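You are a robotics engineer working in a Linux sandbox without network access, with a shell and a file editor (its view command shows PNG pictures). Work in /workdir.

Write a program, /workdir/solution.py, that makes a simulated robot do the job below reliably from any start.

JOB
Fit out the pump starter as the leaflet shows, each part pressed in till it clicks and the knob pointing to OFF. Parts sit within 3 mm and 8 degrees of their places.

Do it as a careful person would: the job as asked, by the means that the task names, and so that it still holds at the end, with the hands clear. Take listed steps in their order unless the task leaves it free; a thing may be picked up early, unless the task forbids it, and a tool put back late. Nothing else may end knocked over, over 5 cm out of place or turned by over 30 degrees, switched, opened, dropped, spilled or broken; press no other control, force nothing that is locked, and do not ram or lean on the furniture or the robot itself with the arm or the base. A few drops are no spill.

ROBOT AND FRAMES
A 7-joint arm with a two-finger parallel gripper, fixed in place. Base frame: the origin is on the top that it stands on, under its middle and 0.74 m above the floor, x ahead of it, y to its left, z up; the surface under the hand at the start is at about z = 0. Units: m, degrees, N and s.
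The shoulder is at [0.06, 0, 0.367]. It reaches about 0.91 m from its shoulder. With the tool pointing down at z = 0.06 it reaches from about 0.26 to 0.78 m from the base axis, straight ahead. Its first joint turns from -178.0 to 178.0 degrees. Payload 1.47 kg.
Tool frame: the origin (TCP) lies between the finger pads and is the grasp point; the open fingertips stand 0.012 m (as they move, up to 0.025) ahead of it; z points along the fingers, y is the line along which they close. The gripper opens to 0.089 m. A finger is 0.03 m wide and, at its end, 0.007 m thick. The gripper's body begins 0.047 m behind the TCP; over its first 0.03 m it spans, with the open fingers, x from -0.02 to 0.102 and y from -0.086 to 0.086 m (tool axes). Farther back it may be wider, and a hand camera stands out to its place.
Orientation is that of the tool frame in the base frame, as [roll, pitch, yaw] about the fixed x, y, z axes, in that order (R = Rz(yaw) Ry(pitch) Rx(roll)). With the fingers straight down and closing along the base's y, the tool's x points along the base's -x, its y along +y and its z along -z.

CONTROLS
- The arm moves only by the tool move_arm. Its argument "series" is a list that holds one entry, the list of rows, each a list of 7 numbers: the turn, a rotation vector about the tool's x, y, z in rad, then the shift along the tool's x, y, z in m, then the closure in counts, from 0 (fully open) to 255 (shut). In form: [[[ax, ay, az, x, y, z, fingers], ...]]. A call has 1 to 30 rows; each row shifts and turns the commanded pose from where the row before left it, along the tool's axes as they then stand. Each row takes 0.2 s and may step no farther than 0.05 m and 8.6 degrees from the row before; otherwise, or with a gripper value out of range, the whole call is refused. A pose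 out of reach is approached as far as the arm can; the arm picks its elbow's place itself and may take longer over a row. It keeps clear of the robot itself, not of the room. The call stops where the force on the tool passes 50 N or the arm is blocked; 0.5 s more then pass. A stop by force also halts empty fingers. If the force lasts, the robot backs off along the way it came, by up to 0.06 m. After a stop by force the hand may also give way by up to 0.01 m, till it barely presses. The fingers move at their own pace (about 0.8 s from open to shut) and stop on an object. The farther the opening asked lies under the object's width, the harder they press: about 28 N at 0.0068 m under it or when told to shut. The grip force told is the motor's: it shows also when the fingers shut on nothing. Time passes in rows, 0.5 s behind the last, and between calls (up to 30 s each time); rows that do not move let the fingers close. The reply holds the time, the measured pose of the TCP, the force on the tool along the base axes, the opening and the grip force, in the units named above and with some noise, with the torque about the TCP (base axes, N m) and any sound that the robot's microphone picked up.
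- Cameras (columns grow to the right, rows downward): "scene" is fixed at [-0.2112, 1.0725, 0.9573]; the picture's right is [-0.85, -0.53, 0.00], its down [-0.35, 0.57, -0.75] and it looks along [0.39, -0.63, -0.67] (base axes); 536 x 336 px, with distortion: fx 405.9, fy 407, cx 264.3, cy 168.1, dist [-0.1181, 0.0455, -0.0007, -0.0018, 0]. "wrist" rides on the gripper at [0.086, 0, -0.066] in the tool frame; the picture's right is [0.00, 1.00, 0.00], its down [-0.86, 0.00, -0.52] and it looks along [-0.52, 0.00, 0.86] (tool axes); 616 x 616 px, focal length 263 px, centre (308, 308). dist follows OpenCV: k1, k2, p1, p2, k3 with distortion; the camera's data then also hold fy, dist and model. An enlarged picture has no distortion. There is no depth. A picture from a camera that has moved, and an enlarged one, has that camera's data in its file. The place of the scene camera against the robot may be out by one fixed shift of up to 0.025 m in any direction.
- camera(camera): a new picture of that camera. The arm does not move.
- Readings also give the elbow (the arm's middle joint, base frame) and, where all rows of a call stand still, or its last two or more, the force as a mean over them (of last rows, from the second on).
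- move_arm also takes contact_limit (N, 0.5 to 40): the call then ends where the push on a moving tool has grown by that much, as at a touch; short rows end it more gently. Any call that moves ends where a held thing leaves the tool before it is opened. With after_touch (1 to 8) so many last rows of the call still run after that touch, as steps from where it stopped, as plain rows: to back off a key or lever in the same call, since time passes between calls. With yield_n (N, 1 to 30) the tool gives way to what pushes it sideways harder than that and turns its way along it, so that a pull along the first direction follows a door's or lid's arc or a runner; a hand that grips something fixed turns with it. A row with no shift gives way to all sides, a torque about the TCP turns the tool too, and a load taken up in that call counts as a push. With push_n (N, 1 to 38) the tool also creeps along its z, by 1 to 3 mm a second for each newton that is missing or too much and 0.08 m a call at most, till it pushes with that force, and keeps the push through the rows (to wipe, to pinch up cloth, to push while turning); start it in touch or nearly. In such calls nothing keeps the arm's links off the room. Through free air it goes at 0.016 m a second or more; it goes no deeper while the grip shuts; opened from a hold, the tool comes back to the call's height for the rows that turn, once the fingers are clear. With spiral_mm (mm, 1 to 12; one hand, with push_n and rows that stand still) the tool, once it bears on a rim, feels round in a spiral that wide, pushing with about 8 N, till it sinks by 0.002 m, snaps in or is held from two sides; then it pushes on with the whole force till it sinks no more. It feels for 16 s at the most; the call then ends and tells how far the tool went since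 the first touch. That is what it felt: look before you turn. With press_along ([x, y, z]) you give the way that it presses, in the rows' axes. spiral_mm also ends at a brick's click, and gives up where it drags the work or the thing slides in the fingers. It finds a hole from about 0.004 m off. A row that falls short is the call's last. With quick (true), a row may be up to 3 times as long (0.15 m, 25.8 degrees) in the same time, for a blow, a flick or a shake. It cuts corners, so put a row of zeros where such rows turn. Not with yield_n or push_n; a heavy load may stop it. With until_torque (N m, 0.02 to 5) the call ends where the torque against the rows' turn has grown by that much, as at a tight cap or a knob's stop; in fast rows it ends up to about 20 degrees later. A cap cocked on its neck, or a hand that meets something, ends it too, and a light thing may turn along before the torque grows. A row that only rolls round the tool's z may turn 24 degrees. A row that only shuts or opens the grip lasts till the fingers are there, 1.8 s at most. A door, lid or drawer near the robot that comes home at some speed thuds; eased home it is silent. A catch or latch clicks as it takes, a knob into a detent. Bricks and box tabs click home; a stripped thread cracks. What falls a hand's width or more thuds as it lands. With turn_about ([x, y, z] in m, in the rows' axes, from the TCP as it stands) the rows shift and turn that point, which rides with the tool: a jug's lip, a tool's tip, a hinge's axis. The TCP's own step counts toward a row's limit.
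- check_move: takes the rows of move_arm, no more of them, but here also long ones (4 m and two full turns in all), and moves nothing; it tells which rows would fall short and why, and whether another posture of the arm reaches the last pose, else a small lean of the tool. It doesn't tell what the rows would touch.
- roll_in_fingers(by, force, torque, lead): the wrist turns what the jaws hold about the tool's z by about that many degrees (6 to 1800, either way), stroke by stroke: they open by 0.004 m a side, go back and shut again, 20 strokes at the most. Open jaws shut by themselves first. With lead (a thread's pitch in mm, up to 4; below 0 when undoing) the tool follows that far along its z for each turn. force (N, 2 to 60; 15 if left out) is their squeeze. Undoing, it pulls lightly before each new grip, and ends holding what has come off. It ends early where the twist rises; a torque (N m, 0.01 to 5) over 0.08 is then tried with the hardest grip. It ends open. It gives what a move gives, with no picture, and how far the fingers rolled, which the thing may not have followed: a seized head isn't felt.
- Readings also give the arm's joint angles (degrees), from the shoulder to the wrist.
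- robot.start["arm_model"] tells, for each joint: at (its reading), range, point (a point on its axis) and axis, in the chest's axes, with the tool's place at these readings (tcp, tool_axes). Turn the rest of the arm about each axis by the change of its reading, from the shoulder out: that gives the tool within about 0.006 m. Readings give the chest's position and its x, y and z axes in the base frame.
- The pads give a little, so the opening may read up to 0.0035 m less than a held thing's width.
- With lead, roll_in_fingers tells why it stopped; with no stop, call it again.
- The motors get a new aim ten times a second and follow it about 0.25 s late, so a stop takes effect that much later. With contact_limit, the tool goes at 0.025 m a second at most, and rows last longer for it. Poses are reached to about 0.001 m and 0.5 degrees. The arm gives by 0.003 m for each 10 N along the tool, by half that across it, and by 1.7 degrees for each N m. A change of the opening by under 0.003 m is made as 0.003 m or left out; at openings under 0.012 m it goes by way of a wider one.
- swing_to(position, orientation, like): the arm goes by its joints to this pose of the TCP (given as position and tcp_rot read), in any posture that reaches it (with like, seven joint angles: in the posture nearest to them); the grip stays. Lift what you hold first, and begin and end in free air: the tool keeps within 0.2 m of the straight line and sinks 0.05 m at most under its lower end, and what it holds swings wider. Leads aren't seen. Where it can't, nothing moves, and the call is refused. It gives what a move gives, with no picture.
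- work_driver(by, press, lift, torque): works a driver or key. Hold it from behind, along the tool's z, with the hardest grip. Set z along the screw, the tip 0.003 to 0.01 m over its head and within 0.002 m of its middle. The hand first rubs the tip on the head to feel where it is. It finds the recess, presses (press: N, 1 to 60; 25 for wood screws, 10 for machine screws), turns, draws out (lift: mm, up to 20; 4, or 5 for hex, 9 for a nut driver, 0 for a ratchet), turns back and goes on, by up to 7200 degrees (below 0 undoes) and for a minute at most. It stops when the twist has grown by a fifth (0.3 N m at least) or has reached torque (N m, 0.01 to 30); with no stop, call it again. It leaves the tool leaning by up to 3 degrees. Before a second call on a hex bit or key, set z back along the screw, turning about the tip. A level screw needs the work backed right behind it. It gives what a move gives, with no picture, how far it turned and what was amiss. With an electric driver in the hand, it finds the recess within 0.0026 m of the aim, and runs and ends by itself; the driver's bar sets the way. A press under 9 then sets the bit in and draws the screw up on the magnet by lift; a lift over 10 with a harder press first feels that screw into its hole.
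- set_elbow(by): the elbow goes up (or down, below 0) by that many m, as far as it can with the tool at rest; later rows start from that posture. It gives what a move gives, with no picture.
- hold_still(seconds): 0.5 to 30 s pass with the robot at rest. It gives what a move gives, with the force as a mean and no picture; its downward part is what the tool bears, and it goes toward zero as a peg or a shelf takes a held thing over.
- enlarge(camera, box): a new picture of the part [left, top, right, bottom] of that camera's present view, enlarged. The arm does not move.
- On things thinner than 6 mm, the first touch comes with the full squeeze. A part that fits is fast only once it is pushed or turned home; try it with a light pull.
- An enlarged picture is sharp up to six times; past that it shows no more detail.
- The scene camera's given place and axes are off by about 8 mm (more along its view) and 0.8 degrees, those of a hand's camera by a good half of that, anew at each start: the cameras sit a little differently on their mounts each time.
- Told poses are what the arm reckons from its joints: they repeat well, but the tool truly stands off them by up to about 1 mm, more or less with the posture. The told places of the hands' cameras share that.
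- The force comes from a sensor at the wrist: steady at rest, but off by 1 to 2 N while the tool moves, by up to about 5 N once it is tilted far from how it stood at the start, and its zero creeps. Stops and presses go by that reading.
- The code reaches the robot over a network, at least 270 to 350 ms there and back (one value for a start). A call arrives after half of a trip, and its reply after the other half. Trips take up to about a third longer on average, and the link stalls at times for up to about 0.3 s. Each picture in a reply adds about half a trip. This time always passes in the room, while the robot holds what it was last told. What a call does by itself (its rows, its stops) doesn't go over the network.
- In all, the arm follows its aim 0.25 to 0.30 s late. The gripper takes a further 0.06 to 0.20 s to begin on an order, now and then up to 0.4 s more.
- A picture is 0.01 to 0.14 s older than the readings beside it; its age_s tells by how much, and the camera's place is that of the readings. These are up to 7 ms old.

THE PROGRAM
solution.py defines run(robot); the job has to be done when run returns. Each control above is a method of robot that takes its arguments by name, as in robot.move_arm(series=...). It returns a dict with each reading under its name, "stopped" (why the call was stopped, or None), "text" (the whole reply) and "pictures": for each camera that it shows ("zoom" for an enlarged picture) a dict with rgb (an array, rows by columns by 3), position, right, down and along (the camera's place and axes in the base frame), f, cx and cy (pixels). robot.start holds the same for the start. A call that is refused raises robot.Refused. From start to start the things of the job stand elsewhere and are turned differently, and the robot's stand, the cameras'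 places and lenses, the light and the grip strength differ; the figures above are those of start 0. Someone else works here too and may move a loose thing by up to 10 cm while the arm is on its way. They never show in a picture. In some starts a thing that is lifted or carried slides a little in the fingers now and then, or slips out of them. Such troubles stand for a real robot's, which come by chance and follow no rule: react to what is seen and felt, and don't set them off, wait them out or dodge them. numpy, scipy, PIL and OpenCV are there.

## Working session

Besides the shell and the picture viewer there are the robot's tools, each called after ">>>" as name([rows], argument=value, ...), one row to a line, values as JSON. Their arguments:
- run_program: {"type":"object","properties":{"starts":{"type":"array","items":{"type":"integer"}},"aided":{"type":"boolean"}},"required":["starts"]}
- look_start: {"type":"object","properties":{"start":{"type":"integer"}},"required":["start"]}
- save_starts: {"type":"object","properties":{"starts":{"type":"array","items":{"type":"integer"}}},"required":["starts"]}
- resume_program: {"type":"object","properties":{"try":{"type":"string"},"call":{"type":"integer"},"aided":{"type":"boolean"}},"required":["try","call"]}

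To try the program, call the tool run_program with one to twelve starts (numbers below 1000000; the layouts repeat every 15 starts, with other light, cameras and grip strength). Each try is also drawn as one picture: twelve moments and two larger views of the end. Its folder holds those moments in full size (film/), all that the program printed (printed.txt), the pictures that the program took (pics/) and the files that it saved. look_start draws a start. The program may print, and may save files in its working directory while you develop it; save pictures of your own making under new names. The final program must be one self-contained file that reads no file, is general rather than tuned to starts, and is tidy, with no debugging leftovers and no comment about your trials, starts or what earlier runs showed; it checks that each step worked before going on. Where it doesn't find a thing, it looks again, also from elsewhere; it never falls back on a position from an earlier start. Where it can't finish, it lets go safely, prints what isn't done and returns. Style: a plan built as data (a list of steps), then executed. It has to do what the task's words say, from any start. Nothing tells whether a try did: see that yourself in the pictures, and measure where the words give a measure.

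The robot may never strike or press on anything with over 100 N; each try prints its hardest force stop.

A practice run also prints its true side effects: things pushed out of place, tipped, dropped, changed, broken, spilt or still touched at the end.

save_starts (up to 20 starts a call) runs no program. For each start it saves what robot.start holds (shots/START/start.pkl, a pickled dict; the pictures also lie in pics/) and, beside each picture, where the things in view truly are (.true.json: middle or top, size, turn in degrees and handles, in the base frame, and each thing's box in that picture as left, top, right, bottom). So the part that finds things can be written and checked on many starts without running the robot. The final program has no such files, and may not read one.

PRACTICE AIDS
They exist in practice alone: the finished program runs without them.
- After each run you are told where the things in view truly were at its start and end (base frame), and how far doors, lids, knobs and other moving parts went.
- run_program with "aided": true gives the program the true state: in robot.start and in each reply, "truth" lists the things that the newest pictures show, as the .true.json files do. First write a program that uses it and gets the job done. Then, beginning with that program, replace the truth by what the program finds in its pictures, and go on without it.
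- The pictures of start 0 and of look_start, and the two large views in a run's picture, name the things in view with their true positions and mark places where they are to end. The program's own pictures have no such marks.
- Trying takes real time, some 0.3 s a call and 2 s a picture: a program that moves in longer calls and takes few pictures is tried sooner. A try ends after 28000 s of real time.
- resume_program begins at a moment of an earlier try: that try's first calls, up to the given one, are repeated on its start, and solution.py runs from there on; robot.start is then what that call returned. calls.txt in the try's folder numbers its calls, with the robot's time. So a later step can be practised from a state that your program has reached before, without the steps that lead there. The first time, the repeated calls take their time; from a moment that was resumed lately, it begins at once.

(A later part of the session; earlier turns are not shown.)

```bash
cd /workdir/src; cat d_view.py e_find.py
```

```text
# ---------------------------------------------------------------------------------------------
# Pictures and the fitting of shapes to their edges
# ---------------------------------------------------------------------------------------------

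class View:
    """A picture with its camera. Screens are (shape, pose) pairs that stand in the way."""

    def __init__(self, picture, mount=np.zeros(6), screens=()):
        self.rgb = np.ascontiguousarray(picture["rgb"])
        self.f = picture["f"]
        self.centre = np.array([picture["cx"], picture["cy"]]) - 0.5
        if picture.get("dist") is not None:
            plain = np.array([[self.f, 0, self.centre[0]], [0, self.f, self.centre[1]], [0, 0, 1]])
            lens = plain.copy()
            lens[1, 1] = picture.get("fy", self.f)
            self.rgb = cv2.undistort(self.rgb, lens, np.array(picture["dist"], float), None, plain)
        axes = np.column_stack([picture[k] for k in ("right", "down", "along")])
        self.told = pose(picture["position"], Rotation.from_matrix(axes).as_matrix())
        self.size = np.array(self.rgb.shape[1::-1])
        self.screens = list(screens)
        self.remount(mount)
        light = np.log(cv2.GaussianBlur(self.rgb.astype(np.float32), (0, 0), 0.7) + 25)
        self.tones = light @ np.float32([[0.33, 0.9, -0.45], [0.34, -0.9, -0.45], [0.33, 0, 0.9]])

    def remount(self, mount):
        """Correct the told camera pose by a step in the camera's own axes."""
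        self.frame = self.told @ pose(mount[:3], turn_by(mount[3:]))
        self.eye = self.frame[:3, 3]

    def project(self, points):
        local = (points - self.eye) @ self.frame[:3, :3]
        return local[..., :2] / np.maximum(local[..., 2:], 1e-3) * self.f + self.centre

    def on_level(self, pixels, z):
        """Where the rays of these pixels meet the level plane at height z."""
        flat = (np.asarray(pixels, float) - self.centre) / self.f
        rays = np.concatenate([flat, np.ones_like(flat[..., :1])], -1) @ self.frame[:3, :3].T
        return self.eye + rays * (z - self.eye[2]) / np.minimum(rays[..., 2:], -1e-3)

    def scale_at(self, point):
        """Pixels per metre."""
        return self.f / max((point - self.eye) @ self.frame[:3, 2], 0.02)

    def holds(self, pixels, border=0):
        return ((pixels >= border) & (pixels <= self.size - 1 - border)).all(-1)

    def fill(self, mask, solid, frame, value=1):
        """Paint a solid's silhouette into a mask of the picture's size."""
        corners = carry(frame, solid.corners)
        ahead = (corners - self.eye) @ self.frame[:3, 2] > 0.015
        if not ahead.all():
            edges = carry(frame, solid.edges)
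            a, b = ((edges - self.eye) @ self.frame[:3, 2] - 0.015).T
            cut = a * b < 0
            crossings = edges[cut, 0] + (edges[cut, 1] - edges[cut, 0]) * (a[cut] / (a - b)[cut])[:, None]
            corners = np.vstack([corners[ahead], crossings])
        if len(corners) > 2:
            hull = cv2.convexHull(self.project(corners).astype(np.float32))
            cv2.fillConvexPoly(mask, (hull * 8).round().astype(np.int32), value, shift=3)

    def silhouettes(self, things):
        mask = np.zeros(self.rgb.shape[:2], np.uint8)
        for shape, frame in things:
            for solid in shape.solids:
                self.fill(mask, solid, frame)
        return mask

    def cropped(self, point, half_width, scale):
        """A small square view round a point, with that many pixels per metre there."""
        zoom, side = scale / self.scale_at(point), int(2 * half_width * scale)
        corner = self.project(point) * zoom - (side - 1) / 2
        warp = np.c_[zoom * np.eye(2), -corner]
        crop = copy.copy(self)
        crop.rgb = cv2.warpAffine(cv2.GaussianBlur(self.rgb, (0, 0), max(0.4 / zoom, 0.3)), warp, (side, side))
        crop.f, crop.centre, crop.size = self.f * zoom, self.centre * zoom - corner, np.array([side, side])
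        crop.tones = None
        return crop

    def screened(self, points):
        hidden = np.zeros(len(points), bool)
        for shape, frame in self.screens:
            back = inverse(frame)
            hidden |= shape.hides(carry(back, points), carry(back, self.eye), grow=0.8 * MM)
        return hidden


class EdgeMatch:
    """The steps of colour that a view shows across a shape's expected contour."""
    CHOICES = 3

    def __init__(self, view, shape, frame, reach):
        scale = view.scale_at(carry(frame, shape.middle))
        spacing = max(3 / scale, shape.radius / 32)
        points, along = shape.contour(carry(inverse(frame), view.eye), spacing)
        world = carry(frame, points)
        pixels = view.project(world)
        tangent = view.project(carry(frame, points + along * 1e-4)) - pixels
        speed = np.linalg.norm(tangent, axis=1)
        keep = view.holds(pixels, 4) & (speed > 0.2e-4 * scale) & ~view.screened(world)
        self.view, self.scale, self.points, self.pixels = view, scale, points[keep], pixels[keep]
        self.seen = keep.mean() if len(keep) else 0
        tangent = tangent[keep] / speed[keep, None]
        self.normals = tangent[:, ::-1] * [1, -1]
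        self.offsets = self.strength = np.zeros((0, self.CHOICES))
        if keep.any():
            self.scan(tangent, max(3, int(reach * scale + 1)))

    def scan(self, tangent, half):
        across = np.arange(-half - 2, half + 3)
        grid = (self.pixels[:, None, None] + self.normals[:, None, None] * across[:, None]
                + tangent[:, None, None] * np.array([-1.5, 0, 1.5])[:, None, None]).astype(np.float32)
        strips = cv2.remap(self.view.tones, grid.reshape(len(grid), -1, 2), None, cv2.INTER_LINEAR,
                           borderMode=cv2.BORDER_REPLICATE).reshape(len(grid), 3, -1, 3).mean(1)
        slope = np.linalg.norm(strips[:, 2:] - strips[:, :-2], axis=2)
        before, here, after = slope[:, :-2], slope[:, 1:-1], slope[:, 2:]
        peaks = np.where((here > before) & (here >= after) & (here > 0.035), here, 0)
        place = across[2:-2] + 0.5 * (after - before) / np.maximum(2 * here - before - after, 1e-6)
        best = np.argsort(-peaks, axis=1)[:, :self.CHOICES]
        self.offsets = np.take_along_axis(place, best, 1)
        peaks = np.take_along_axis(peaks, best, 1)
        self.strength = np.minimum(peaks / 0.12, 1) * peaks / np.maximum(peaks[:, :1], 1e-6)

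    def moved(self, frame):
        """How far the contour has moved across itself at this pose, in pixels."""
        return ((self.view.project(carry(frame, self.points)) - self.pixels) * self.normals).sum(1)

    def misses(self, frame, tolerance):
        """For each point: the way to its likeliest step (m) and the trust in that step."""
        ways = (self.offsets - self.moved(frame)[:, None]) / self.scale
        trust = self.strength / (1 + (ways / max(tolerance, 0.7 / self.scale)) ** 2) ** 2
        k = trust.argmax(1)[:, None]
        return np.take_along_axis(ways, k, 1)[:, 0], np.take_along_axis(trust, k, 1)[:, 0]

    def slopes(self, frame):
        """How the contour moves (m) with a step of the thing, and with a step of the camera."""
        camera = self.view.frame[:3, :3]
        world = carry(frame, self.points)
        local = (world - self.view.eye) @ camera
        pull = np.c_[self.normals, -(self.normals * local[:, :2]).sum(1) / local[:, 2]]
        pull *= self.view.f / self.scale / local[:, 2:]
        outer = pull @ camera.T
        return np.c_[outer, np.cross(world - frame[:3, 3], outer)], -np.c_[pull, np.cross(local, pull)]


@dataclass
class Fit:
    frame: np.ndarray
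    agreement: float  # the share of the visible contour that lies on an edge of the pictures
    seen: float  # the share of the contour that is in view
    mount: np.ndarray = None


EDGE_NOISE = 0.5 * MM


def fit_edges(shape, frame, views, leeway, reaches_mm=(5, 2.5, 1.2, 0.7), expected=None, axes=np.eye(3),
              mount=None):
    """Move the shape till its contour lies on the views' edges.

    leeway is how far the pose may lie from the expected one, along the given axes. Given a mount,
    the correction of the camera's place on the hand is fitted too.
    """
    expected = frame if expected is None else expected
    n = 6 if mount is None else 12
    basis = np.eye(12)
    basis[:3, :3] = basis[3:6, 3:6] = axes
    stiffness = (basis @ np.diag(1 / np.r_[leeway, spread(6, 0.6)] ** 2) @ basis.T)[:n, :n]
    for reach in np.array(reaches_mm) * MM:
        matches = [EdgeMatch(view, shape, frame, reach) for view in views]
        for tolerance in reach * np.array([1, 0.7, 0.5, 0.35, 0.3]):
            off = np.r_[step_between(expected, frame), () if mount is None else mount]
            normal, pull = stiffness.copy(), -stiffness @ off
            normal[3:6, 3:6] += 1e8 * shape.round * np.outer(frame[:3, 2], frame[:3, 2])
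            for match in matches:
                ways, trust = match.misses(frame, tolerance)
                slopes = np.hstack(match.slopes(frame))[:, :n]
                weight = trust / (EDGE_NOISE ** 2 + (1.5 / match.scale) ** 2)
                normal += slopes.T @ (slopes * weight[:, None])
                pull += slopes.T @ (ways * weight)
            step = np.linalg.solve(normal, pull)
            frame = nudged(frame, step[:6])
            if mount is not None:
                mount = mount + step[6:]
                for view in views:
                    view.remount(mount)
    on_edge = []
    for match in matches:
        ways, trust = match.misses(frame, 0.5 * MM)
        on_edge.append((np.abs(ways) < 0.25 * MM + 0.7 / match.scale) & (trust > 0.1))
    on_edge = np.concatenate(on_edge)
    return Fit(frame, on_edge.mean() if len(on_edge) > 15 else 0.0, max(m.seen for m in matches), mount)


# ---------------------------------------------------------------------------------------------
# Finding things by their colours, which are judged against the bench's own
# ---------------------------------------------------------------------------------------------

ON_BENCH = spread([6, 6, 0.7], [0.7, 0.7, 12])
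PAINT_WEIGHTS = {"gold": 2.0, "red": 2.0}
UNSEEN = 0.7  # what a point that is out of view counts for


def ramp(value, low, high):
    return np.clip((value - low) / (high - low), 0, 1)


def log_colour(rgb):
    return np.log(rgb.astype(np.float32) + 8)


def bench_colour(rgb, guess=None):
    """The bench's colour in a picture: near the guess, or else the warmest widespread tint."""
    light = log_colour(cv2.blur(rgb, (3, 3))[::2, ::2]).reshape(-1, 3)
    light = light[(light.mean(1) > math.log(70)) & (light.max(1) < math.log(258))]
    if len(light) < 50:
        return guess
    tint = light - light.mean(1, keepdims=True)
    if guess is None:
        order = np.argsort(tint[:, 0] - tint[:, 2])
        guess = np.median(light[order[int(0.7 * len(order)):int(0.95 * len(order))]], 0)
    colour = guess
    for _ in range(2):
        near = np.linalg.norm(tint - (colour - colour.mean()), axis=1) < 0.05
        if near.mean() < 0.04:
            break
        colour = np.median(light[near], 0)
    return colour


def paint_maps(rgb, bench):
    """For each paint, how much each pixel looks like it (0 to 1)."""
    light = log_colour(rgb) - bench.astype(np.float32)
    rg, gb = light[..., 0] - light[..., 1], light[..., 1] - light[..., 2]
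    warmth, bright = rg + gb, light.mean(-1)
    dull = ramp(np.abs(rg - gb), 0.26, 0.16) * ramp(warmth, -0.65, -0.5)
    grey = dull * ramp(warmth, -0.09, -0.17)
    valid = rgb.any(-1)
    maps = {
        "red": ramp(rg, 0.2, 0.35) * ramp(rg - 1.6 * gb, 0, 0.15),
        "orange": ramp(warmth, 0.13, 0.25) * ramp(rg - 0.2 * gb, -0.03, 0.04) * ramp(rg - 1.6 * gb, 0.15, 0),
        "yellow": ramp(gb, 0.17, 0.3) * ramp(rg - 0.2 * gb, 0.05, -0.03) * ramp(rg, -0.35, -0.22),
        "gold": ramp(gb, 0.12, 0.25) * ramp(rg - 0.45 * gb, 0.05, -0.03) * ramp(rg, -0.35, -0.2),
        "green": ramp(gb - rg, 0.18, 0.34) * ramp(rg, -0.17, -0.28),
        "blue": ramp(gb, -0.22, -0.35) * ramp(warmth, -0.5, -0.65),
        "grey": grey,
        "white": np.maximum(grey * ramp(bright, -0.3, -0.05),
                            dull * ramp(bright - 2 * warmth, 0.4, 0.55) * ramp(bright, 0.1, 0.2)),
        "black": np.maximum(grey * ramp(bright, 0.05, -0.2),
                            dull * ramp(bright + 4 * warmth, -0.9, -1.3) * ramp(bright, -0.4, -0.7)),
        "bench": ramp(np.abs(warmth), 0.17, 0.1) * ramp(np.abs(rg - gb), 0.2, 0.12) * ramp(bright, -1.3, -0.9)
        * ramp(bright, 0.42, 0.3),
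    }
    return {name: (m * valid).astype(np.float32) for name, m in maps.items()}


class Grid:
    """A level raster over the arm's reach; rows run along y, columns along x."""
    CORNER, SIZE = np.array([-0.3, -0.85]), np.array([1.35, 1.7])

    def __init__(self, pitch):
        self.pitch = pitch
        self.shape = tuple((self.SIZE[::-1] / pitch).astype(int))
        self.xy = np.moveaxis(np.indices(self.shape)[::-1], 0, -1) * pitch + self.CORNER

    def cells(self, xy):
        index = np.round((np.asarray(xy)[..., :2] - self.CORNER) / self.pitch).astype(int)
        return np.clip(index[..., 1], 0, self.shape[0] - 1), np.clip(index[..., 0], 0, self.shape[1] - 1)

    def rectify(self, view, z, hidden=()):
        """The view as if all it shows lay at height z; black where it shows nothing of that level."""
        rgb = np.maximum(view.rgb, 1) * (view.silhouettes([*view.screens, *hidden]) == 0)[..., None]
        points = np.dstack([self.xy, np.full(self.shape, z)])
        pixels = view.project(points).astype(np.float32)
        steep = view.eye[2] - z > 0.42 * np.linalg.norm(points - view.eye, axis=2)
        whole = cv2.remap(rgb.any(2).astype(np.float32), pixels, None, cv2.INTER_LINEAR) > 0.99
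        return cv2.remap(rgb, pixels, None, cv2.INTER_LINEAR) * (steep & whole)[..., None]


def best_placement(maps, grid, pattern, headings):
    """Where a pattern of (map, weight, points in mm) matches the maps best: (score, pose)."""
    rows, columns = np.nonzero(sum(maps[name] for name, _, _ in pattern) > 0)
    if not len(rows):
        return 0.0, np.eye(4)
    window = np.s_[rows.min():rows.max() + 1, columns.min():columns.max() + 1]
    height, width = grid.xy[window].shape[:2]
    pad = int(max(np.linalg.norm(points, axis=1).max() for _, _, points in pattern) * MM / grid.pitch) + 2
    padded = {name: np.pad(maps[name][window], pad) for name, _, _ in pattern}
    best = (-np.inf, None)
    for a in headings:
        rot, total = turn(Z, a), np.zeros((height, width), np.float32)
        for name, weight, points in pattern:
            for dx, dy in np.round(np.array(points) @ rot[:2, :2].T * MM / grid.pitch).astype(int) + pad:
                cv2.scaleAdd(padded[name][dy:dy + height, dx:dx + width], weight / len(points), total, total)
        if total.max() > best[0]:
            cell = np.unravel_index(total.argmax(), total.shape)
            best = (float(total.max()), pose([*grid.xy[window][cell], 0], rot))
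< truncated lines 297-326 >
..., 2)))
    maps = {name: cv2.GaussianBlur(maps[name], (0, 0), 0.8) for name in ("label", "frame", "bench")}
    pattern = [("frame", 0.5, ring_points((234, 144), 6)), ("bench", 0.25, ring_points((256, 166), 4)),
               ("label", 0.25, [np.add(at, (d, 0)) for _, at in (OFF_LABEL, ON_LABEL) for d in (-6, 6)])]
    return best_placement(maps, grid, pattern, range(0, 360, 3))


def spot_leaflet(view, bench, starter):
    """The leaflet's pose behind the starter: its paper begins along a line on the bench."""
    maps = paint_maps(view.rgb, bench)
    seen = view.silhouettes(view.screens) == 0
    paper, wood = (cv2.blur(np.where(seen, maps[name], np.float32(UNSEEN)), (3, 3)) for name in ("white", "bench"))
    foot = np.linspace(-0.2, 0.2, 15)
    inside = [(x, 0.006, 0) for x in foot] + [(x, y, 0) for x in (-0.204, 0.204) for y in (0.03, 0.06, 0.09)]
    outside = [(x, y, 0) for x in (-0.22, 0.22) for y in (0, 0.02, 0.04)]
    inside = np.array(inside) @ LEAFLET_SLOPE.T
    outside = np.vstack([np.array(outside) @ LEAFLET_SLOPE.T, [(x, -0.008, 0) for x in foot]])
    offsets = np.array([(x, y, 0) for x in np.arange(-0.25, 0.25, 0.005) for y in np.arange(0.08, 0.36, 0.004)])
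    places = carry(starter, offsets)
    best = (-np.inf, None)
    for a in np.arange(-30, 30.1, 1.5):
        rot = starter[:3, :3] @ turn(Z, a)
        score = sum(cv2.remap(m, view.project(places[:, None] + points @ rot.T).astype(np.float32), None,
                              cv2.INTER_LINEAR, borderValue=UNSEEN).mean(1) / 2
                    for m, points in ((paper, inside), (wood, outside)))
        if score.max() > best[0]:
            best = (float(score.max()), pose(places[score.argmax()], rot))
    return best


def backdrop(leaflet):
    """The leaflet and the wall behind it, which need not be quite square to it."""
    return [(LEAFLET, leaflet @ pose(rot=LEAFLET_SLOPE))] + [
        (WALL, leaflet @ pose([0, WALL_BEHIND_LEAFLET, 0], turn(Z, a))) for a in (-6, 6)]


def patches_of(kind, maps, grid):
    """The places of the patches of colour that could be a part of this kind, likeliest first."""
    mask = (maps[kind.paint] > 0.5).astype(np.uint8)
    if kind.paint in ("black", "white"):
        mask = cv2.morphologyEx(mask, cv2.MORPH_CLOSE, np.ones((3, 3)))
        mask = cv2.morphologyEx(mask, cv2.MORPH_OPEN, np.ones((5, 5)))
    _, _, stats, middles = cv2.connectedComponentsWithStats(mask)
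    areas = stats[:, cv2.CC_STAT_AREA] * (grid.pitch / MM) ** 2
    lengths = stats[:, 2:4].max(1) * grid.pitch
    good = [k for k in range(1, len(areas))
            if kind.patch[0] < areas[k] < kind.patch[1] and lengths[k] < 3.2 * kind.shape.radius]
    good.sort(key=lambda k: abs(math.log(areas[k] ** 2 / kind.patch[0] / kind.patch[1])))
    return [np.r_[middles[k] * grid.pitch + grid.CORNER, 0.015] for k in good]


def changes(view, earlier, point, half_width):
    """A crop of a view, and how much each of its pixels differs from an earlier view from that place."""
    crop, before = (v.cropped(point, half_width, 1 / MM) for v in (view, earlier))
    shift = log_colour(crop.rgb) - log_colour(before.rgb)
    shift -= np.median(shift, (0, 1))
    light = shift.mean(2, keepdims=True)
    amount = 0.5 * np.abs(light[..., 0]) + 2 * np.linalg.norm(shift - light, axis=2)
    changed = cv2.morphologyEx(ramp(amount, 0.08, 0.2), cv2.MORPH_OPEN, np.ones((3, 3)))
    return crop, cv2.morphologyEx(changed, cv2.MORPH_CLOSE, np.ones((5, 5))) * before.rgb.any(2) * crop.rgb.any(2)


class PaintMatch:
    """Compares drawings of a shape with the colours round a place, at a pixel to the millimetre.

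    The shape stands out against the bench or, given an earlier view, against what that showed.
    """

    def __init__(self, view, shape, point, bench, earlier=None):
        half_width = shape.radius * 1.15 + 0.02
        self.shape, self.crop = shape, view.cropped(point, half_width, 1 / MM)
        maps = paint_maps(self.crop.rgb, bench if earlier else bench_colour(self.crop.rgb, bench))
        self.seen = self.crop.rgb.any(2) & (self.crop.silhouettes(() if earlier else view.screens) == 0)
        self.paints = sorted({s.paint for s in shape.solids})
        self.evidence = []
        for paint in self.paints:
            like = np.maximum(maps[paint], 0.5 * maps["grey"]) if len(self.paints) == 1 else maps[paint]
            weight = 1 if len(self.paints) == 1 or paint == shape.solids[0].paint else PAINT_WEIGHTS.get(paint, 1)
            if earlier:
                evidence = changes(view, earlier, point, half_width)[1] * (like * weight + 0.6) - 0.5
            else:
                evidence = like * (weight + 0.5) - 0.5 - 0.3 * maps["bench"]
            self.evidence.append((evidence * self.seen).astype(np.float32))

    def draw(self, frame):
        """The pieces are stacked along the shape's z, so they are painted from the far end."""
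        eye = carry(inverse(frame), self.crop.eye)[2]
        labels = np.zeros(self.seen.shape, np.uint8)
        for solid in sorted(self.shape.solids, key=lambda s: -np.abs(eye - np.clip(
                eye, s.corners[:, 2].min(), s.corners[:, 2].max()))):
            self.crop.fill(labels, solid, frame, self.paints.index(solid.paint) + 1)
        return labels

    def score(self, frame):
        """The area (mm^2) that agrees less the area that does not, and its share of the drawing."""
        labels = self.draw(frame)
        total = sum(float(e[labels == k + 1].sum()) for k, e in enumerate(self.evidence))
        return total, total / max(((labels > 0) & self.seen).sum(), 1)

    def slide(self, frame):
        """The best score that level shifts of this pose get, and the shifted pose."""
        labels = self.draw(frame)
        x, y, w, h = cv2.boundingRect(labels)
        if not w:
            return -np.inf, frame
        scores = sum(cv2.matchTemplate(e, (labels[y:y + h, x:x + w] == k + 1).astype(np.float32), cv2.TM_CCORR)
                     for k, e in enumerate(self.evidence))
        _, best, _, corner = cv2.minMaxLoc(scores)
        middle = carry(frame, self.shape.middle)
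        moved = self.crop.on_level(self.crop.project(middle) + np.subtract(corner, (x, y)), middle[2])
        return best, shifted(frame, moved - middle)


def resting(shape, rot, xy, level=0.0):
    """The pose in which the shape, turned so, lies on a level with its middle over xy."""
    return pose([*(xy[:2] - (rot @ shape.middle)[:2]), level - (shape.corners @ rot.T)[:, 2].min()], rot)


def afloat(shape, frame):
    """The pose, raised if it has the shape sunk into the bench."""
    return raised(frame, max(-shape.lowest(frame), 0))


def strokes_on(view, frame, rows, normals):
    """How much of a patch of a thing's skin shows, and how much of that is crossed by strokes."""
    world = carry(frame, rows)
    pixels = view.project(world)
    tones = cv2.remap(view.tones, pixels.astype(np.float32), None, cv2.INTER_LINEAR)
    sight = carry(inverse(frame), view.eye) - rows
    shown = ramp((sight * normals).sum(2) / np.linalg.norm(sight, axis=2), 0.3, 1) * view.holds(pixels)
    shown = (shown * ~view.screened(world.reshape(-1, 3)).reshape(shown.shape))[:, 1:-1]
    strokes = ramp(np.linalg.norm(tones[:, 2:] - tones[:, :-2], axis=2), 0.06, 0.2)
    return np.array([shown.mean(), (shown * strokes).mean()])


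def head_up(kind, views, frame):
    """How sure the views make it that a capacitor's pose is not end for end (below 0: it is).

    Its upper half is lettered, its top is plain, and its foot has a ring of contact.
    """
    radius, height = kind.shape.high[0], kind.shape.high[2]
    out = circle(2, 0, sides=120)[:, None]
    side = radius * out + np.multiply.outer(np.arange(0.08 * height, 0.47 * height, 0.4 * MM), Z)
    end = out * np.arange(0.4 * radius, 0.84 * radius, 0.4 * MM)[:, None]
    sure = 0
    for view in views:
        for sign, guess in ((1, frame), (-1, end_for_end(kind, frame))):
            sure += sign * (strokes_on(view, guess, end, -Z) @ [-0.1, 1] - 4 * strokes_on(view, guess, side, out)[1])
    return sure


def end_for_end(kind, frame):
    return frame @ pose([0, 0, kind.shape.high[2]], turn(Y, 180))


def righted(kind, views, frame, doubt=0.0):
    """The pose, turned end for end if the views speak against it by more than that."""
    return end_for_end(kind, frame) if kind.lettered and head_up(kind, views, frame) < -doubt else frame


def find_part(kind, view, near, bench, level=0.0, leeway=ON_BENCH):
    """The pose of a part that rests near a place: its Fit and the share of colour that agrees."""
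    match = PaintMatch(view, kind.shape, near, bench)
    tried = []
    for rest in kind.rests:
        symmetric = kind.shape.round or (len(kind.alike) > 1 and abs(rest[2, 2]) > 0.9)
        headings = [0] if kind.shape.round and abs(rest[2, 2]) > 0.9 else range(0, 180 if symmetric else 360, 10)
        tried += [match.slide(resting(kind.shape, turn(Z, a) @ rest, near, level)) for a in headings]
    tried.sort(key=lambda t: -t[0])
    starts = []
    for score, frame in tried:
        if len(starts) < 5 and score > 0.6 * tried[0][0] and all(gap_between(frame, f)[1] > 25 for f in starts):
            starts.append(frame)
    best = (-np.inf, None, 0.0)
    for frame in starts:
        fit = fit_edges(kind.shape, frame, [view], leeway, (3, 1.5, 0.8))
        area, share = match.score(fit.frame)
        merit = area * (0.5 + fit.agreement)
        if merit > best[0]:
            best = (merit, fit, share)
    _, fit, share = best
    if fit:
        fit.frame = righted(kind, [view], fit.frame)
    return fit, share


def spot_changes(views, earlier, starter, bench):
    """The middles of what has newly come to lie on the starter, the plainest first."""
    marks = np.mgrid[-0.17:0.17:0.004, -0.125:0.125:0.004, 0.006:0.12:0.004]
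    points, votes = carry(starter, np.moveaxis(marks, 0, -1).reshape(len(marks[0]), -1, 3)), []
    for view, before in zip(views, earlier):
        crop, changed = changes(view, before, starter[:3, 3] + 0.03 * Z, 0.2)
        changed = cv2.GaussianBlur(changed * (1 - paint_maps(crop.rgb, bench)["bench"]), (0, 0), 6)
        votes.append(cv2.remap(changed, crop.project(points).astype(np.float32), None, cv2.INTER_LINEAR))
    score, middles = (np.mean(votes, 0) + np.min(votes, 0)) / 2, []
    while score.max() > 0.25 and len(middles) < 3:
        near = np.linalg.norm(points - points[np.unravel_index(score.argmax(), score.shape)], axis=2) < 0.045
        middles.append(points[near & (score > 0.7 * score.max())].mean(0))
        score[near] = 0
    return middles


def find_tumbled(kind, views, earlier, middle, bench):
    """A part that lies any way up round that point, from several views: its Fit and share of colour."""
    shape = kind.shape
    matches = [PaintMatch(view, shape, middle, bench, before) for view, before in itertools.zip_longest(views, earlier)]

    def posed(x):
        return pose(x[:3], turn_by(x[3:])) @ pose(-shape.middle)

    def rated(x):
        return sum(match.score(posed(x))[0] for match in matches), x

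    turns = Rotation.from_quat(RANDOM.normal(size=(200 if shape.round else 900, 4))).as_rotvec()
    guesses = [rated(np.r_[middle, rotvec]) for rotvec in turns]
    for keep, shift, swing in ((30, 3, 12), (15, 2, 8), (8, 1.5, 5)):
        guesses = sorted(guesses, key=lambda guess: -guess[0])[:keep]
        for _ in range(25):
            guesses = [max(guess, rated(guess[1] + RANDOM.normal(0, 0.6 * spread(shift, swing))), key=lambda g: g[0])
                       for guess in guesses]
    fits = [fit_edges(shape, posed(x), views, spread(5, 15), (3, 2, 1.2, 0.7)) for _, x in guesses]
    fit = max(fits, key=lambda f: sum(match.score(f.frame)[0] for match in matches) * f.agreement)
    if shape.round:
        fit.frame = fit.frame @ pose(rot=turn(Z, heading(fit.frame[2, :3]) - 90))
    fit.frame = righted(kind, views, fit.frame)
    return fit, np.mean([match.score(fit.frame)[1] for match in matches])


def bar_map(view, bench):
    """For each pixel: the edge there as a vector of its doubled angle, and how clearly it is not bare bench."""
    dx, dy = (cv2.Sobel(view.tones, -1, *order, scale=0.25) for order in ((1, 0), (0, 1)))
    power = (dx ** 2 + dy ** 2).sum(2) + 1e-9
    weight = ramp(np.sqrt(power), 0.03, 0.09) / power
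    tinted = (1 - paint_maps(view.rgb, bench)["bench"]) * (1 - 0.5 * view.silhouettes(view.screens))
    return np.dstack([weight * (dy ** 2 - dx ** 2).sum(2), -2 * weight * (dx * dy).sum(2), tinted]).astype(np.float32)


def find_tilted_cover(views, near, bench):
    """The Fit of a cover that rests aslant on something, from the bars of its frame in several views."""
    bars = np.vstack([block((236, 146), (2, 61)).edges, [[[-0.034, 0, 0.08], [0.034, 0, 0.08]]] * 2])
    maps = [bar_map(view, bench) for view in views]

    def posed(x):
        """x holds the place, the height of the lowest corner, and the turns."""
        rots = Rotation.from_euler("xyz", x[:, 3:]).as_matrix()
        drop = (rots[:, 2] @ COVER.corners.T).min(1)
        return rots, np.c_[x[:, :2], np.abs(x[:, 2]) - drop] - rots[..., 2] * [0.06, 0.06, 0]

    def rate(x, blurred):
        rots, places = posed(x)
        ends = (bars.reshape(-1, 3) @ rots.transpose(0, 2, 1) + places[:, None]).reshape(len(x), -1, 2, 3)
        total = 0
        for view, evidence in zip(views, blurred):
            a, b = np.moveaxis(view.project(ends), 2, 0)
            angle = 2 * np.arctan2((b - a)[..., 1], (b - a)[..., 0])
            pixels = np.linspace(a, b, 9, axis=2, dtype=np.float32)[:, :, 1:-1].reshape(len(x), -1, 2)
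            seen = cv2.remap(evidence, pixels, None, cv2.INTER_LINEAR).reshape(*angle.shape, -1, 3).mean(2)
            total += (seen[..., 0] * np.cos(angle) + seen[..., 1] * np.sin(angle) + 0.2 * seen[..., 2]).mean(1)
        return total

    x = RANDOM.normal([*near[:2], 0, 0, 0, 0], spread([60, 60, 20], [12, 12, 180]), (15000, 6))
    for keep, blur in ((600, 10), (150, 5), (30, 2.5)):
        blurred = [cv2.GaussianBlur(m, (0, 0), blur * MM * view.scale_at(near)) for m, view in zip(maps, views)]
        x = x[np.argsort(-rate(x, blurred))[:keep]]
        for _ in range(60):
            tried = x + RANDOM.normal(0, blur * spread(0.5, 0.25), x.shape)
            x = np.where((rate(tried, blurred) > rate(x, blurred))[:, None], tried, x)
    rots, places = posed(x[np.argsort(-rate(x, blurred))[:3]])
    fits = [fit_edges(COVER, pose(place, rot), views, spread(8, 4), (4, 2, 1)) for rot, place in zip(rots, places)]
    for shake in (0, 2, 2, 2, 1, 0):
        best = max(fits, key=lambda fit: fit.agreement).frame
        guesses = [nudged(best @ pose(rot=half), RANDOM.normal(0, spread(shake, shake)))
                   for half in HALF_TURNS * (1 + shake)]
        fits += [fit_edges(COVER, guess, views, spread(8, 4), (3, 1.5, 0.8)) for guess in guesses]
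    return max(fits, key=lambda fit: fit.agreement)
```

```bash
cd /workdir/src; cat j_job.py k_plan.py h_hand.py
```

```text
# ---------------------------------------------------------------------------------------------
# The job
# ---------------------------------------------------------------------------------------------

UNMOVED = spread(0.05, 0.05)
JUST_GRIPPED = spread([2, 2, 0.4], [0.5, 0.5, 5])
IN_FINGERS = spread([3, 0.3, 3], [0.5, 8, 0.5])  # along the tool's axes
SLIGHTLY = spread([1, 1, 0.5], [0.15, 0.15, 0.3])
IN_SOCKET = spread([0.5, 0.5, 3], [2, 2, 2])
RIM_FORCE, LIFT_FORCE, FULL_FORCE = 9.0, 20.0, 46.0


class Fitter(Scout):
    """Takes the parts to their seats."""

    def __init__(self, robot):
        super().__init__(robot)
        self.held = self.grip = None

    def planner(self, part, frame=None):
        return Planner(self.navigator(part), self.hand.posture, part.kind, part.frame if frame is None else frame,
                       self.starter @ part.seat, part.failed_grips)

    def view_of(self, part, frame):
        shape = part.kind.shape
        return self.hand.look(carry(frame, shape.middle), shape.radius + 0.02, self.screens(part))

    def confirm(self, part, expected):
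        """The part's pose from the present view; it has to rest about where it is expected."""
        kind, view = part.kind, self.view_of(part, expected)
        fit = fit_edges(kind.shape, expected, [view], ON_BENCH, (4, 2, 1, 0.6))
        if fit.agreement < 0.85 and kind is not COVER_KIND:
            middle, level = carry(expected, kind.shape.middle), max(kind.shape.lowest(expected), 0)
            anew, share = find_part(kind, view, middle, self.bench, level)
            if anew and anew.agreement > fit.agreement + 0.1 and anew.seen > 0.7 and share > kind.least_share:
                fit = anew
        if fit.agreement < 0.55 or fit.seen < 0.3:
            self.lose(part)
            raise Setback("it is not where it was")
        part.frame = righted(kind, [view], afloat(kind.shape, fit.frame), doubt=0.04)

    def keep_hold(self, hold):
        self.grip.hold, self.load = hold, load_balls(self.held.kind.shape, hold)

    def first_hold(self, part, source):
        """The part's pose in the fingers that have just shut on it, while the bench still bears it."""
        view = self.view_of(part, source)
        shut = view.tool @ self.grip.hold
        if gap_between(source, shut)[1] < 3:
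            guesses, leeway = [shifted(shut, (source - shut)[2, 3] * Z)], JUST_GRIPPED
        else:
            guesses, leeway = [nudged(source, step_between(source, shut) * k / 3) for k in range(4)], spread(3, 6)
        fits = [fit_edges(part.kind.shape, guess, [view], leeway, (3, 1.5, 0.7)) for guess in guesses]
        fit = max(fits, key=lambda f: f.agreement)
        if fit.agreement > 0.45:
            self.keep_hold(inverse(view.tool) @ fit.frame)

    def is_holding(self):
        return self.held is not None and self.hand.opening > self.grip.width - 5 * MM

    def keep_grip(self):
        if not self.is_holding():
            raise Setback("it has slipped out of the fingers")

    def check_hold(self):
        """See that the part is still in the fingers, and follow it if it has slid."""
        hand, part = self.hand, self.held
        self.keep_grip()
        view, shape = self.view_of(part, hand.tool @ self.grip.hold), part.kind.shape
        expected, axes = view.tool @ self.grip.hold, view.tool[:3, :3]
        stay = fit_edges(shape, expected, [view], UNMOVED, (0.7,))
        if stay.agreement > 0.85:
            return
        pivots = [view.tool @ pose(rot=turn(Y, a)) @ self.grip.hold for a in (0, -8, 8)]
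        fits = [fit_edges(shape, raised(guess, -drop * MM), [view], IN_FINGERS, (3, 1.5, 0.7), axes=axes)
                for guess in pivots for drop in (-4, 0, 4, 8, 12)]
        fit = max(fits, key=lambda f: f.agreement - 10 * gap_between(expected, f.frame)[0])
        if fit.agreement > max(stay.agreement + 0.15, 0.5):
            self.keep_hold(inverse(view.tool) @ fit.frame)
        elif stay.agreement < 0.3:
            raise Setback("it has shifted in the fingers")

    def approach(self, part, grip):
        """Bring the open hand over the part; whether that still lies as the grip was planned for."""
        self.hand.set_fingers(grip.pick.opening)
        self.go(grip.pick.posture)
        self.confirm(part, grip.source)
        far, angle = gap_between(part.frame, grip.source)
        return far < 5 * MM and angle < 8

    def take(self, part, grip):
        hand, source = self.hand, part.frame
        grasp = source @ inverse(grip.source) @ grip.pick.tool
        pick = replace(grip.pick, tool=grasp, hover=shifted(grasp, (grip.pick.hover - grip.pick.tool)[:3, 3]))
        hand.glide(pick.hover)
        if not hand.glide(grasp, 0.005, contact_limit=8) and gap_between(hand.tool, grasp)[0] > 2.5 * MM:
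            self.back_off(part, pick, "the fingers met something")
        hand.set_fingers(0)
        skew = math.radians(gap_between(grasp @ grip.hold, source)[1])
        if not -4 * MM < hand.opening - grip.width < 2 * MM + 0.03 * math.sin(skew):
            self.back_off(part, pick, "the fingers did not close on it")
        self.held, self.grip = part, replace(grip, source=source, pick=pick)
        self.keep_hold(grip.hold)
        self.first_hold(part, source)
        if not hand.glide(pick.hover, 0.01, contact_limit=LIFT_FORCE) and hand.touched:
            self.back_off(part, pick, "it is caught on something")
        part.frame = None
        if hand.stopped:
            raise Setback("it has slipped out of the fingers")

    def back_off(self, part, pick, why):
        """Give up a grip that has failed."""
        part.failed_grips.append(pick.tool)
        self.held, self.load = None, np.zeros((0, 4))
        self.hand.set_fingers(pick.opening)
        self.hand.glide(pick.hover, contact_limit=LIFT_FORCE)
        raise Setback(why)

    def let_go(self, frame, place):
        """Open the fingers on a part that is left in this pose, and rise from it."""
        hand, self.held.frame = self.hand, frame
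        self.held, self.load = None, np.zeros((0, 4))
        hand.set_fingers(place.opening)
        hand.glide(shifted(hand.aim, (place.hover - place.tool)[:3, 3]), 0.01)

    def put_down(self, move):
        """Set the held part on the bench, by touch."""
        hand = self.hand
        for _ in range(3):
            self.go(move.place.posture)
            self.check_hold()
            down = move.target @ inverse(self.grip.hold)
            if gap_between(down, move.place.tool)[1] < 5:
                break
            move = self.move_from_hand(move.target)
            if not move:
                raise Setback("it has turned too far in the fingers")
        if hand.glide(raised(down, 0.03), contact_limit=8) and hand.glide(raised(down, 0.004), 0.005, contact_limit=8):
            hand.glide(raised(down, -0.003), 0.6 * MM, contact_limit=3)
        self.keep_grip()
        self.let_go(move.target, move.place)

    def move_from_hand(self, like):
        """A place on the bench for the held part, where it lies as it does in that pose."""
        planner, hand = self.planner(self.held, like), self.hand
        here = Reach(hand.tool, hand.tool, hand.posture, hand.opening, 0)
        return planner.bench_move([(replace(self.grip, pick=here), planner.up)])

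    def socket_of(self, part):
        """The part's seat, as the camera sees the starter from here."""
        hand, seat = self.hand, self.starter @ part.seat
        screens = [(p.kind.shape, p.frame) for p in self.parts if p.frame is not None and p.kind is not COVER_KIND]
        if part.kind is not COVER_KIND:
            screens.append((part.kind.shape, hand.tool @ self.grip.hold))
        view = hand.look(seat[:3, 3], 0.2 if part.kind is COVER_KIND else 0.11, screens)
        fit = fit_edges(STARTER, self.starter, [view], SLIGHTLY, (1.5, 0.8, 0.5))
        return fit.frame @ part.seat if fit.agreement > 0.6 else seat

    def press(self, home, rim):
        """Push straight down; whether it clicked or bore the full force at its seat.

        While the tool is above the height rim, a light force ends the push.
        """
        hand = self.hand
        rest, clicks, firm = hand.force, hand.clicks, False
        for _ in range(60):
            force, left = hand.force - rest, (hand.tool - home)[2, 3]
            spare = (RIM_FORCE if left > rim else FULL_FORCE) - np.linalg.norm(force)
            firm = spare < 1.5 and abs(left) < 1.5 * MM
            if hand.clicks > clicks or spare < 1.5 or left < -2.5 * MM:
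                break
            if not hand.push(np.clip(spare / 3.2, 0.5, 2.5) * MM, force):
                break
        hand.relax()
        return firm or hand.clicks > clicks

    def feel_for_socket(self):
        hand = self.hand
        hand.run_rows([np.zeros(6)] * 5, push_n=10, spiral_mm=3, press_along=(-hand.tool[2, :3]).tolist())
        hand.aim = raised(hand.tool, -0.45 * MM * max(hand.force[2], 0))
        hand.relax()

    def insert(self, move):
        """Bring the held part over its socket and push it in."""
        hand, part = self.hand, self.held
        travel, clicks = part.kind.travel * MM, hand.clicks
        rim = travel - 2.5 * MM
        self.go(move.place.posture)
        self.check_hold()
        seat = self.starter @ part.seat
        if gap_between(seat @ inverse(self.grip.hold), move.place.tool)[1] > 10:
            raise Setback("it has turned too far in the fingers")
        hand.glide(raised(seat @ inverse(self.grip.hold), (move.place.hover - move.place.tool)[2, 3]))
        for attempt in range(3):
            if not hand.glide(raised(seat @ inverse(self.grip.hold), travel + 5 * MM), 0.005, contact_limit=8):
                break
            self.check_hold()
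            seat = self.socket_of(part)
            home = seat @ inverse(self.grip.hold)
            hand.settle(raised(home, travel + 2.5 * MM))
            self.keep_grip()
            self.press(home, rim)
            if attempt and (hand.tool - home)[2, 3] > rim + part.kind.cradle * MM:
                self.feel_for_socket()
                self.press(home, rim)
            self.keep_grip()
            seen = self.seen_in_socket(part) if hand.clicks == clicks else Fit(seat, 1, 1)
            standing = seen.frame if seen.agreement > 0.6 else hand.tool @ self.grip.hold
            if (standing - seat)[2, 3] < rim + part.kind.cradle * MM:
                part.in_socket, part.pressed = True, hand.clicks > clicks
                return self.let_go(standing, move.place)
        hand.glide(raised(hand.tool, part.kind.headroom * MM), contact_limit=LIFT_FORCE)
        raise Setback("it does not find its socket")

    def press_in(self, part):
        """Press with the fingertips on a part that stands in its socket."""
        hand, reach = self.hand, self.planner(part).press_reach()
        hand.set_fingers(reach.opening)
        self.go(reach.posture)
        hand.glide(reach.hover)
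        hand.settle(raised(reach.tool, (part.kind.travel + 4) * MM))
        part.pressed |= self.press(reach.tool, (part.kind.travel + 1) * MM)
        hand.glide(reach.hover, 0.01)
        hand.set_fingers(0.06)

    def seen_in_socket(self, part):
        """The Fit of a part that stands somewhere on its way into its socket."""
        seat, shape = self.starter @ part.seat, part.kind.shape
        view = self.view_of(part, seat)
        fits = [fit_edges(shape, raised(seat, z * MM), [view], IN_SOCKET, (2, 1, 0.6))
                for z in np.arange(0, part.kind.travel + 3, 3)]
        fit = max(fits, key=lambda f: f.agreement)
        return replace(fit, frame=righted(part.kind, [view], fit.frame, doubt=0.08))

    def inspect(self, part):
        """A part is fitted once it has been pressed and is seen at its seat."""
        seat, fit = self.starter @ part.seat, self.seen_in_socket(part)
        far, angle = gap_between(seat, fit.frame)
        part.fitted = part.pressed and fit.agreement > 0.45 and far < 2.5 * MM and angle < 6
        part.frame = seat if part.fitted else fit.frame
        part.in_socket = angle < 45
        part.pressed &= part.in_socket
        if fit.agreement < 0.4:
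            self.lose(part)
            raise Setback("it does not stand in its socket")

    def carry_out(self, part, move):
        """Whether the move was made; if not, the part lies otherwise and needs a new one."""
        if not self.approach(part, move.grip):
            return False
        self.take(part, move.grip)
        if move.to_seat:
            self.insert(move)
        else:
            self.put_down(move)
        return True

    @staticmethod
    def is_apart(part, other, frame):
        """Whether the part in that pose would leave the hand room at the other one."""
        return gap_between(frame, other.frame)[0] > part.kind.shape.radius + 0.1

    def make_room_for(self, part):
        """Put aside the loose part that is in the way of this one."""
        loose = [p for p in self.parts if p is not part and p.frame is not None and not p.in_socket]
        for other in sorted(loose, key=lambda p: gap_between(p.frame, part.frame)[0] - p.kind.shape.radius)[:3]:
            frame, other.frame = other.frame, None
            helps = self.planner(part).next_move()
            other.frame = frame
            move = helps and self.planner(other).move_aside(partial(self.is_apart, other, part))
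            if move:
                return self.carry_out(other, move)
        self.look_round(part)
        raise Setback("there is no way to take it")

    def advance(self, part):
        """Take the part one move nearer to being fitted."""
        if part.in_socket:
            self.press_in(part)
        else:
            move = self.planner(part).next_move()
            self.carry_out(part, move) if move else self.make_room_for(part)
        if part.in_socket:
            self.inspect(part)

    def fit(self, part):
        """Get a part home. One that two presses have not brought home is taken out again."""
        if not part.in_socket:
            self.locate(part)
        presses = 0
        for _ in range(12):
            if part.fitted:
                self.last_views = self.views_of_starter()
                return
            presses = presses + 1 if part.in_socket else 0
            part.in_socket &= presses <= 2 or part.pressed
            self.advance(part)
        raise Setback("it does not go home")

    def lay_ready(self, part, cover):
        """Move a part if the fitted cover would stand in the way of taking it."""
        self.locate(part)
        frame, cover.frame = cover.frame, self.starter @ cover.seat
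        planner = self.planner(part)
        cover.frame = frame
        move = planner.next_move()
        if move is None or move.cost > 3:
            move = self.planner(part).move_aside(planner.is_handy)
            if move and not self.carry_out(part, move):
                raise Setback("it lies a little differently")

    def withdraw(self):
        """Take the open hand up and away from the work."""
        self.hand.set_fingers(OPENINGS[-1])
        if not self.go_and_face(self.starter[:3, 3], 0.38):
            self.hand.glide(raised(self.hand.tool, 0.1))

    def recover(self):
        """After a setback: set down by touch whatever is still in the fingers, and give the part up for lost."""
        hand, part = self.hand, self.held
        if part is None:
            return
        hand.call("hold_still", seconds=1)
        hand.glide(raised(hand.tool, 0.015), contact_limit=LIFT_FORCE)
        if hand.opening > 4 * MM and not hand.touched:
            back = Move(self.grip, self.grip.source, self.grip.pick, 0)
            move = self.move_from_hand(back.target) or back
            self.go(move.place.posture)
            hand.glide(move.place.hover)
            hand.glide(raised(move.place.tool, -0.01), 0.002, contact_limit=4)
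            self.let_go(move.target, move.place)
        else:
            part.frame, self.held, self.load = hand.tool @ self.grip.hold, None, np.zeros((0, 4))
            hand.set_fingers(self.grip.pick.opening)
            hand.glide(raised(hand.tool, 0.03), contact_limit=LIFT_FORCE)
        self.lose(part)

    def stand_down(self):
        """Leave off: lower what is still held till it rests, open the fingers and rise."""
        hand = self.hand
        if self.is_holding():
            hand.glide(raised(hand.tool, -hand.tool[2, 3]), 0.005, contact_limit=4)
            hand.set_fingers(min(hand.opening + 0.01, OPENINGS[-1]))
        hand.glide(raised(hand.tool, 0.08), 0.005, contact_limit=10)


# ---------------------------------------------------------------------------------------------
# The plan
# ---------------------------------------------------------------------------------------------

@dataclass
class Step:
    """A piece of the job. Its action checks its own outcome and raises a Setback if that is amiss."""
    name: str
    action: partial
    tries: int = 3


def make_plan(fitter):
    *inside, cover, knob = fitter.parts
    return [Step("find the starter", fitter.find_starter),
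            Step("calibrate the hand camera", fitter.calibrate),
            Step("find the leaflet and the wall", fitter.find_leaflet),
            Step("survey the bench", fitter.survey),
            *[Step(f"fit the {part.name}", partial(fitter.fit, part), 12) for part in inside],
            Step("lay the knob ready", partial(fitter.lay_ready, knob, cover), 4),
            Step("fit the cover", partial(fitter.fit, cover), 12),
            Step("fit the knob, pointing to OFF", partial(fitter.fit, knob), 12),
            Step("take the hand clear", fitter.withdraw)]


def attempt(name, action):
    """Whether the action went through."""
    try:
        action()
    except Exception as trouble:
        print(f"{name}: {trouble}")
        return False
    return True


def execute(plan, fitter):
    """Carry out the steps in their order, and give back those that are left undone."""
    for k, step in enumerate(plan):
        for _ in range(step.tries):
            if attempt(step.name, step.action):
                break
            if not any(attempt("free the hand", fitter.recover) for _ in range(3)):
                return plan[k:]
        else:
            return plan[k:]
    return []


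def run(robot):
    fitter = Fitter(robot)
    undone = execute(make_plan(fitter), fitter)
    if undone:
        attempt("stand down", fitter.stand_down)
        print("Not done: " + "; ".join(step.name for step in undone) + ".")
    else:
        print("Every part is pressed home and the knob points to OFF.")
# ---------------------------------------------------------------------------------------------
# The robot
# ---------------------------------------------------------------------------------------------

class Hand:
    """The robot's controls in terms of poses, with its latest readings.

    Rows count from the commanded pose, which is kept in aim; tool is the measured one.
    """
    GIVE = 0.5 * MM  # how far the aim is moved for each newton of sideways force

    def __init__(self, robot):
        self.robot, self.chain = robot, Chain(robot.start)
        self.closure, self.clicks = 0, 0
        self.mount, self.offset = np.zeros(6), np.zeros(3)
        self.note(robot.start)
        self.aim = self.tool
        self.lens = View(robot.start["pictures"]["wrist"])
        self.camera = inverse(self.tool) @ self.lens.told

    def note(self, reply):
        self.tool, self.posture = reply_pose(reply), np.radians(reply["joint angles"])
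        self.opening, self.force = reply["gripper_width"], np.array(reply["force"])
        self.stopped = reply["stopped"]
        self.touched = "force" in (self.stopped or "")
        self.clicks += any(line.startswith("heard") and ("snap" in line or "click" in line)
                           for line in reply["text"].lower().splitlines())

    def call(self, control, **arguments):
        self.note(getattr(self.robot, control)(**arguments))

    def run_rows(self, rows, **options):
        """Whether the rows ran to their end."""
        for k in range(0, len(rows), 30):
            self.call("move_arm", series=[[[*map(float, row), self.closure] for row in rows[k:k + 30]]], **options)
            if self.stopped:
                self.aim = self.tool
                return False
        return True

    def command(self, goal, pace, **options):
        """Take the aim straight to a pose in rows of that length; whether nothing stopped the tool."""
        far, angle = gap_between(self.aim, goal)
        count, step = int(max(far / pace, angle / 5)) + 1, step_between(self.aim, goal)
        poses = [nudged(self.aim, step * k / count) for k in range(count + 1)]
        steps = [inverse(a) @ b for a, b in zip(poses, poses[1:])]
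        self.aim = goal
        return self.run_rows([[*turn_of(s[:3, :3]), *s[:3, 3]] for s in steps], **options)

    def glide(self, goal, pace=0.015, **options):
        """A command that ends in free air, where the tool shows what the aim truly is."""
        done = self.command(goal, pace, **options)
        far, angle = gap_between(self.aim, self.tool)
        self.aim = nudged(self.aim, step_between(self.aim, self.tool) * (0.5 if far < 1.5 * MM and angle < 1 else 1))
        return done

    def settle(self, goal, within=0.4 * MM):
        """Go to a nearby pose and take out what is left of the way, as seen from above."""
        for k in range(4):
            if k:
                self.glide(raised(goal, 2.5 * MM), 0.005)
            self.glide(goal, 0.005)
            if np.linalg.norm((self.tool - goal)[:2, 3]) < within and gap_between(self.tool, goal)[1] < 0.6:
                return

    def push(self, depth, force):
        """Press on by a step, giving way to the sideways share of the force on the tool."""
        sideways = unit(force[:2]) * np.clip(np.linalg.norm(force[:2]) - 0.6, 0, 6)
        return self.command(shifted(self.aim, [*self.GIVE * sideways, -depth]), 0.005)

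    def relax(self):
        """Stop pressing: take the aim back to where the tool is."""
        self.command(self.tool, 0.005)

    def swing(self, posture):
        """Go by the joints to a posture, in legs short enough to keep to the planned path."""
        count = int(np.abs(posture - self.posture).max() / math.radians(50)) + 1
        legs = np.linspace(self.posture, posture, count + 1)[1:]
        for q, tool in zip(legs, self.chain.forward(legs)[0]):
            try:
                self.call("swing_to", position=tool[:3, 3].tolist(), like=np.degrees(q).tolist(),
                          orientation=Rotation.from_matrix(tool[:3, :3]).as_euler("xyz", degrees=True).tolist())
                self.aim = self.tool
            except self.robot.Refused:
                self.glide(tool, 0.03)
            if self.stopped or gap_between(self.tool, tool)[0] > 0.02:
                raise Setback(f"the arm stopped on its way ({self.stopped})")

    def set_fingers(self, opening):
        self.closure = int(round(np.interp(opening, OPENINGS, CLOSURES)))
        self.run_rows([np.zeros(6)])

    def lens_at(self, tool):
        """A view for working out what the hand camera would see with the tool there."""
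        self.lens.told = tool @ self.camera
        self.lens.remount(self.mount)
        return self.lens

    def look(self, point=None, half_width=0.0, screens=()):
        """The hand camera's view, enlarged round a point if one is given."""
        if point is None:
            picture = self.robot.camera(camera="wrist")["pictures"]["wrist"]
        else:
            lens = self.lens_at(self.tool)
            half = int(np.clip(half_width * lens.scale_at(point), 52, lens.size.min() / 2))
            u, v = np.clip(lens.project(point), half, lens.size - half).astype(int).tolist()
            box = [u - half, v - half, u + half, v + half]
            picture = self.robot.enlarge(camera="wrist", box=box)["pictures"]["zoom"]
        view = View({**picture, "position": picture["position"] - self.offset}, self.mount)
        view.tool = view.told @ inverse(self.camera)
        view.screens = [(finger_shape(self.opening), view.tool), *screens]
        return view

    def reconcile(self, tools, views):
        """Find the fixed shift between the told places of the camera and those of the tool."""
        slopes = np.vstack([np.c_[tool[:3, :3], np.eye(3)] for tool in tools] + [0.2 * np.eye(6)[3:]])
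        misses = [(view.told - tool @ self.camera)[:3, 3] for tool, view in zip(tools, views)]
        step = np.linalg.lstsq(slopes, np.r_[np.ravel(misses), 0, 0, 0], rcond=None)[0]
        self.camera, self.offset = shifted(self.camera, step[:3]), self.offset + step[3:]
        for view in views:
            view.told = shifted(view.told, -step[3:])
```

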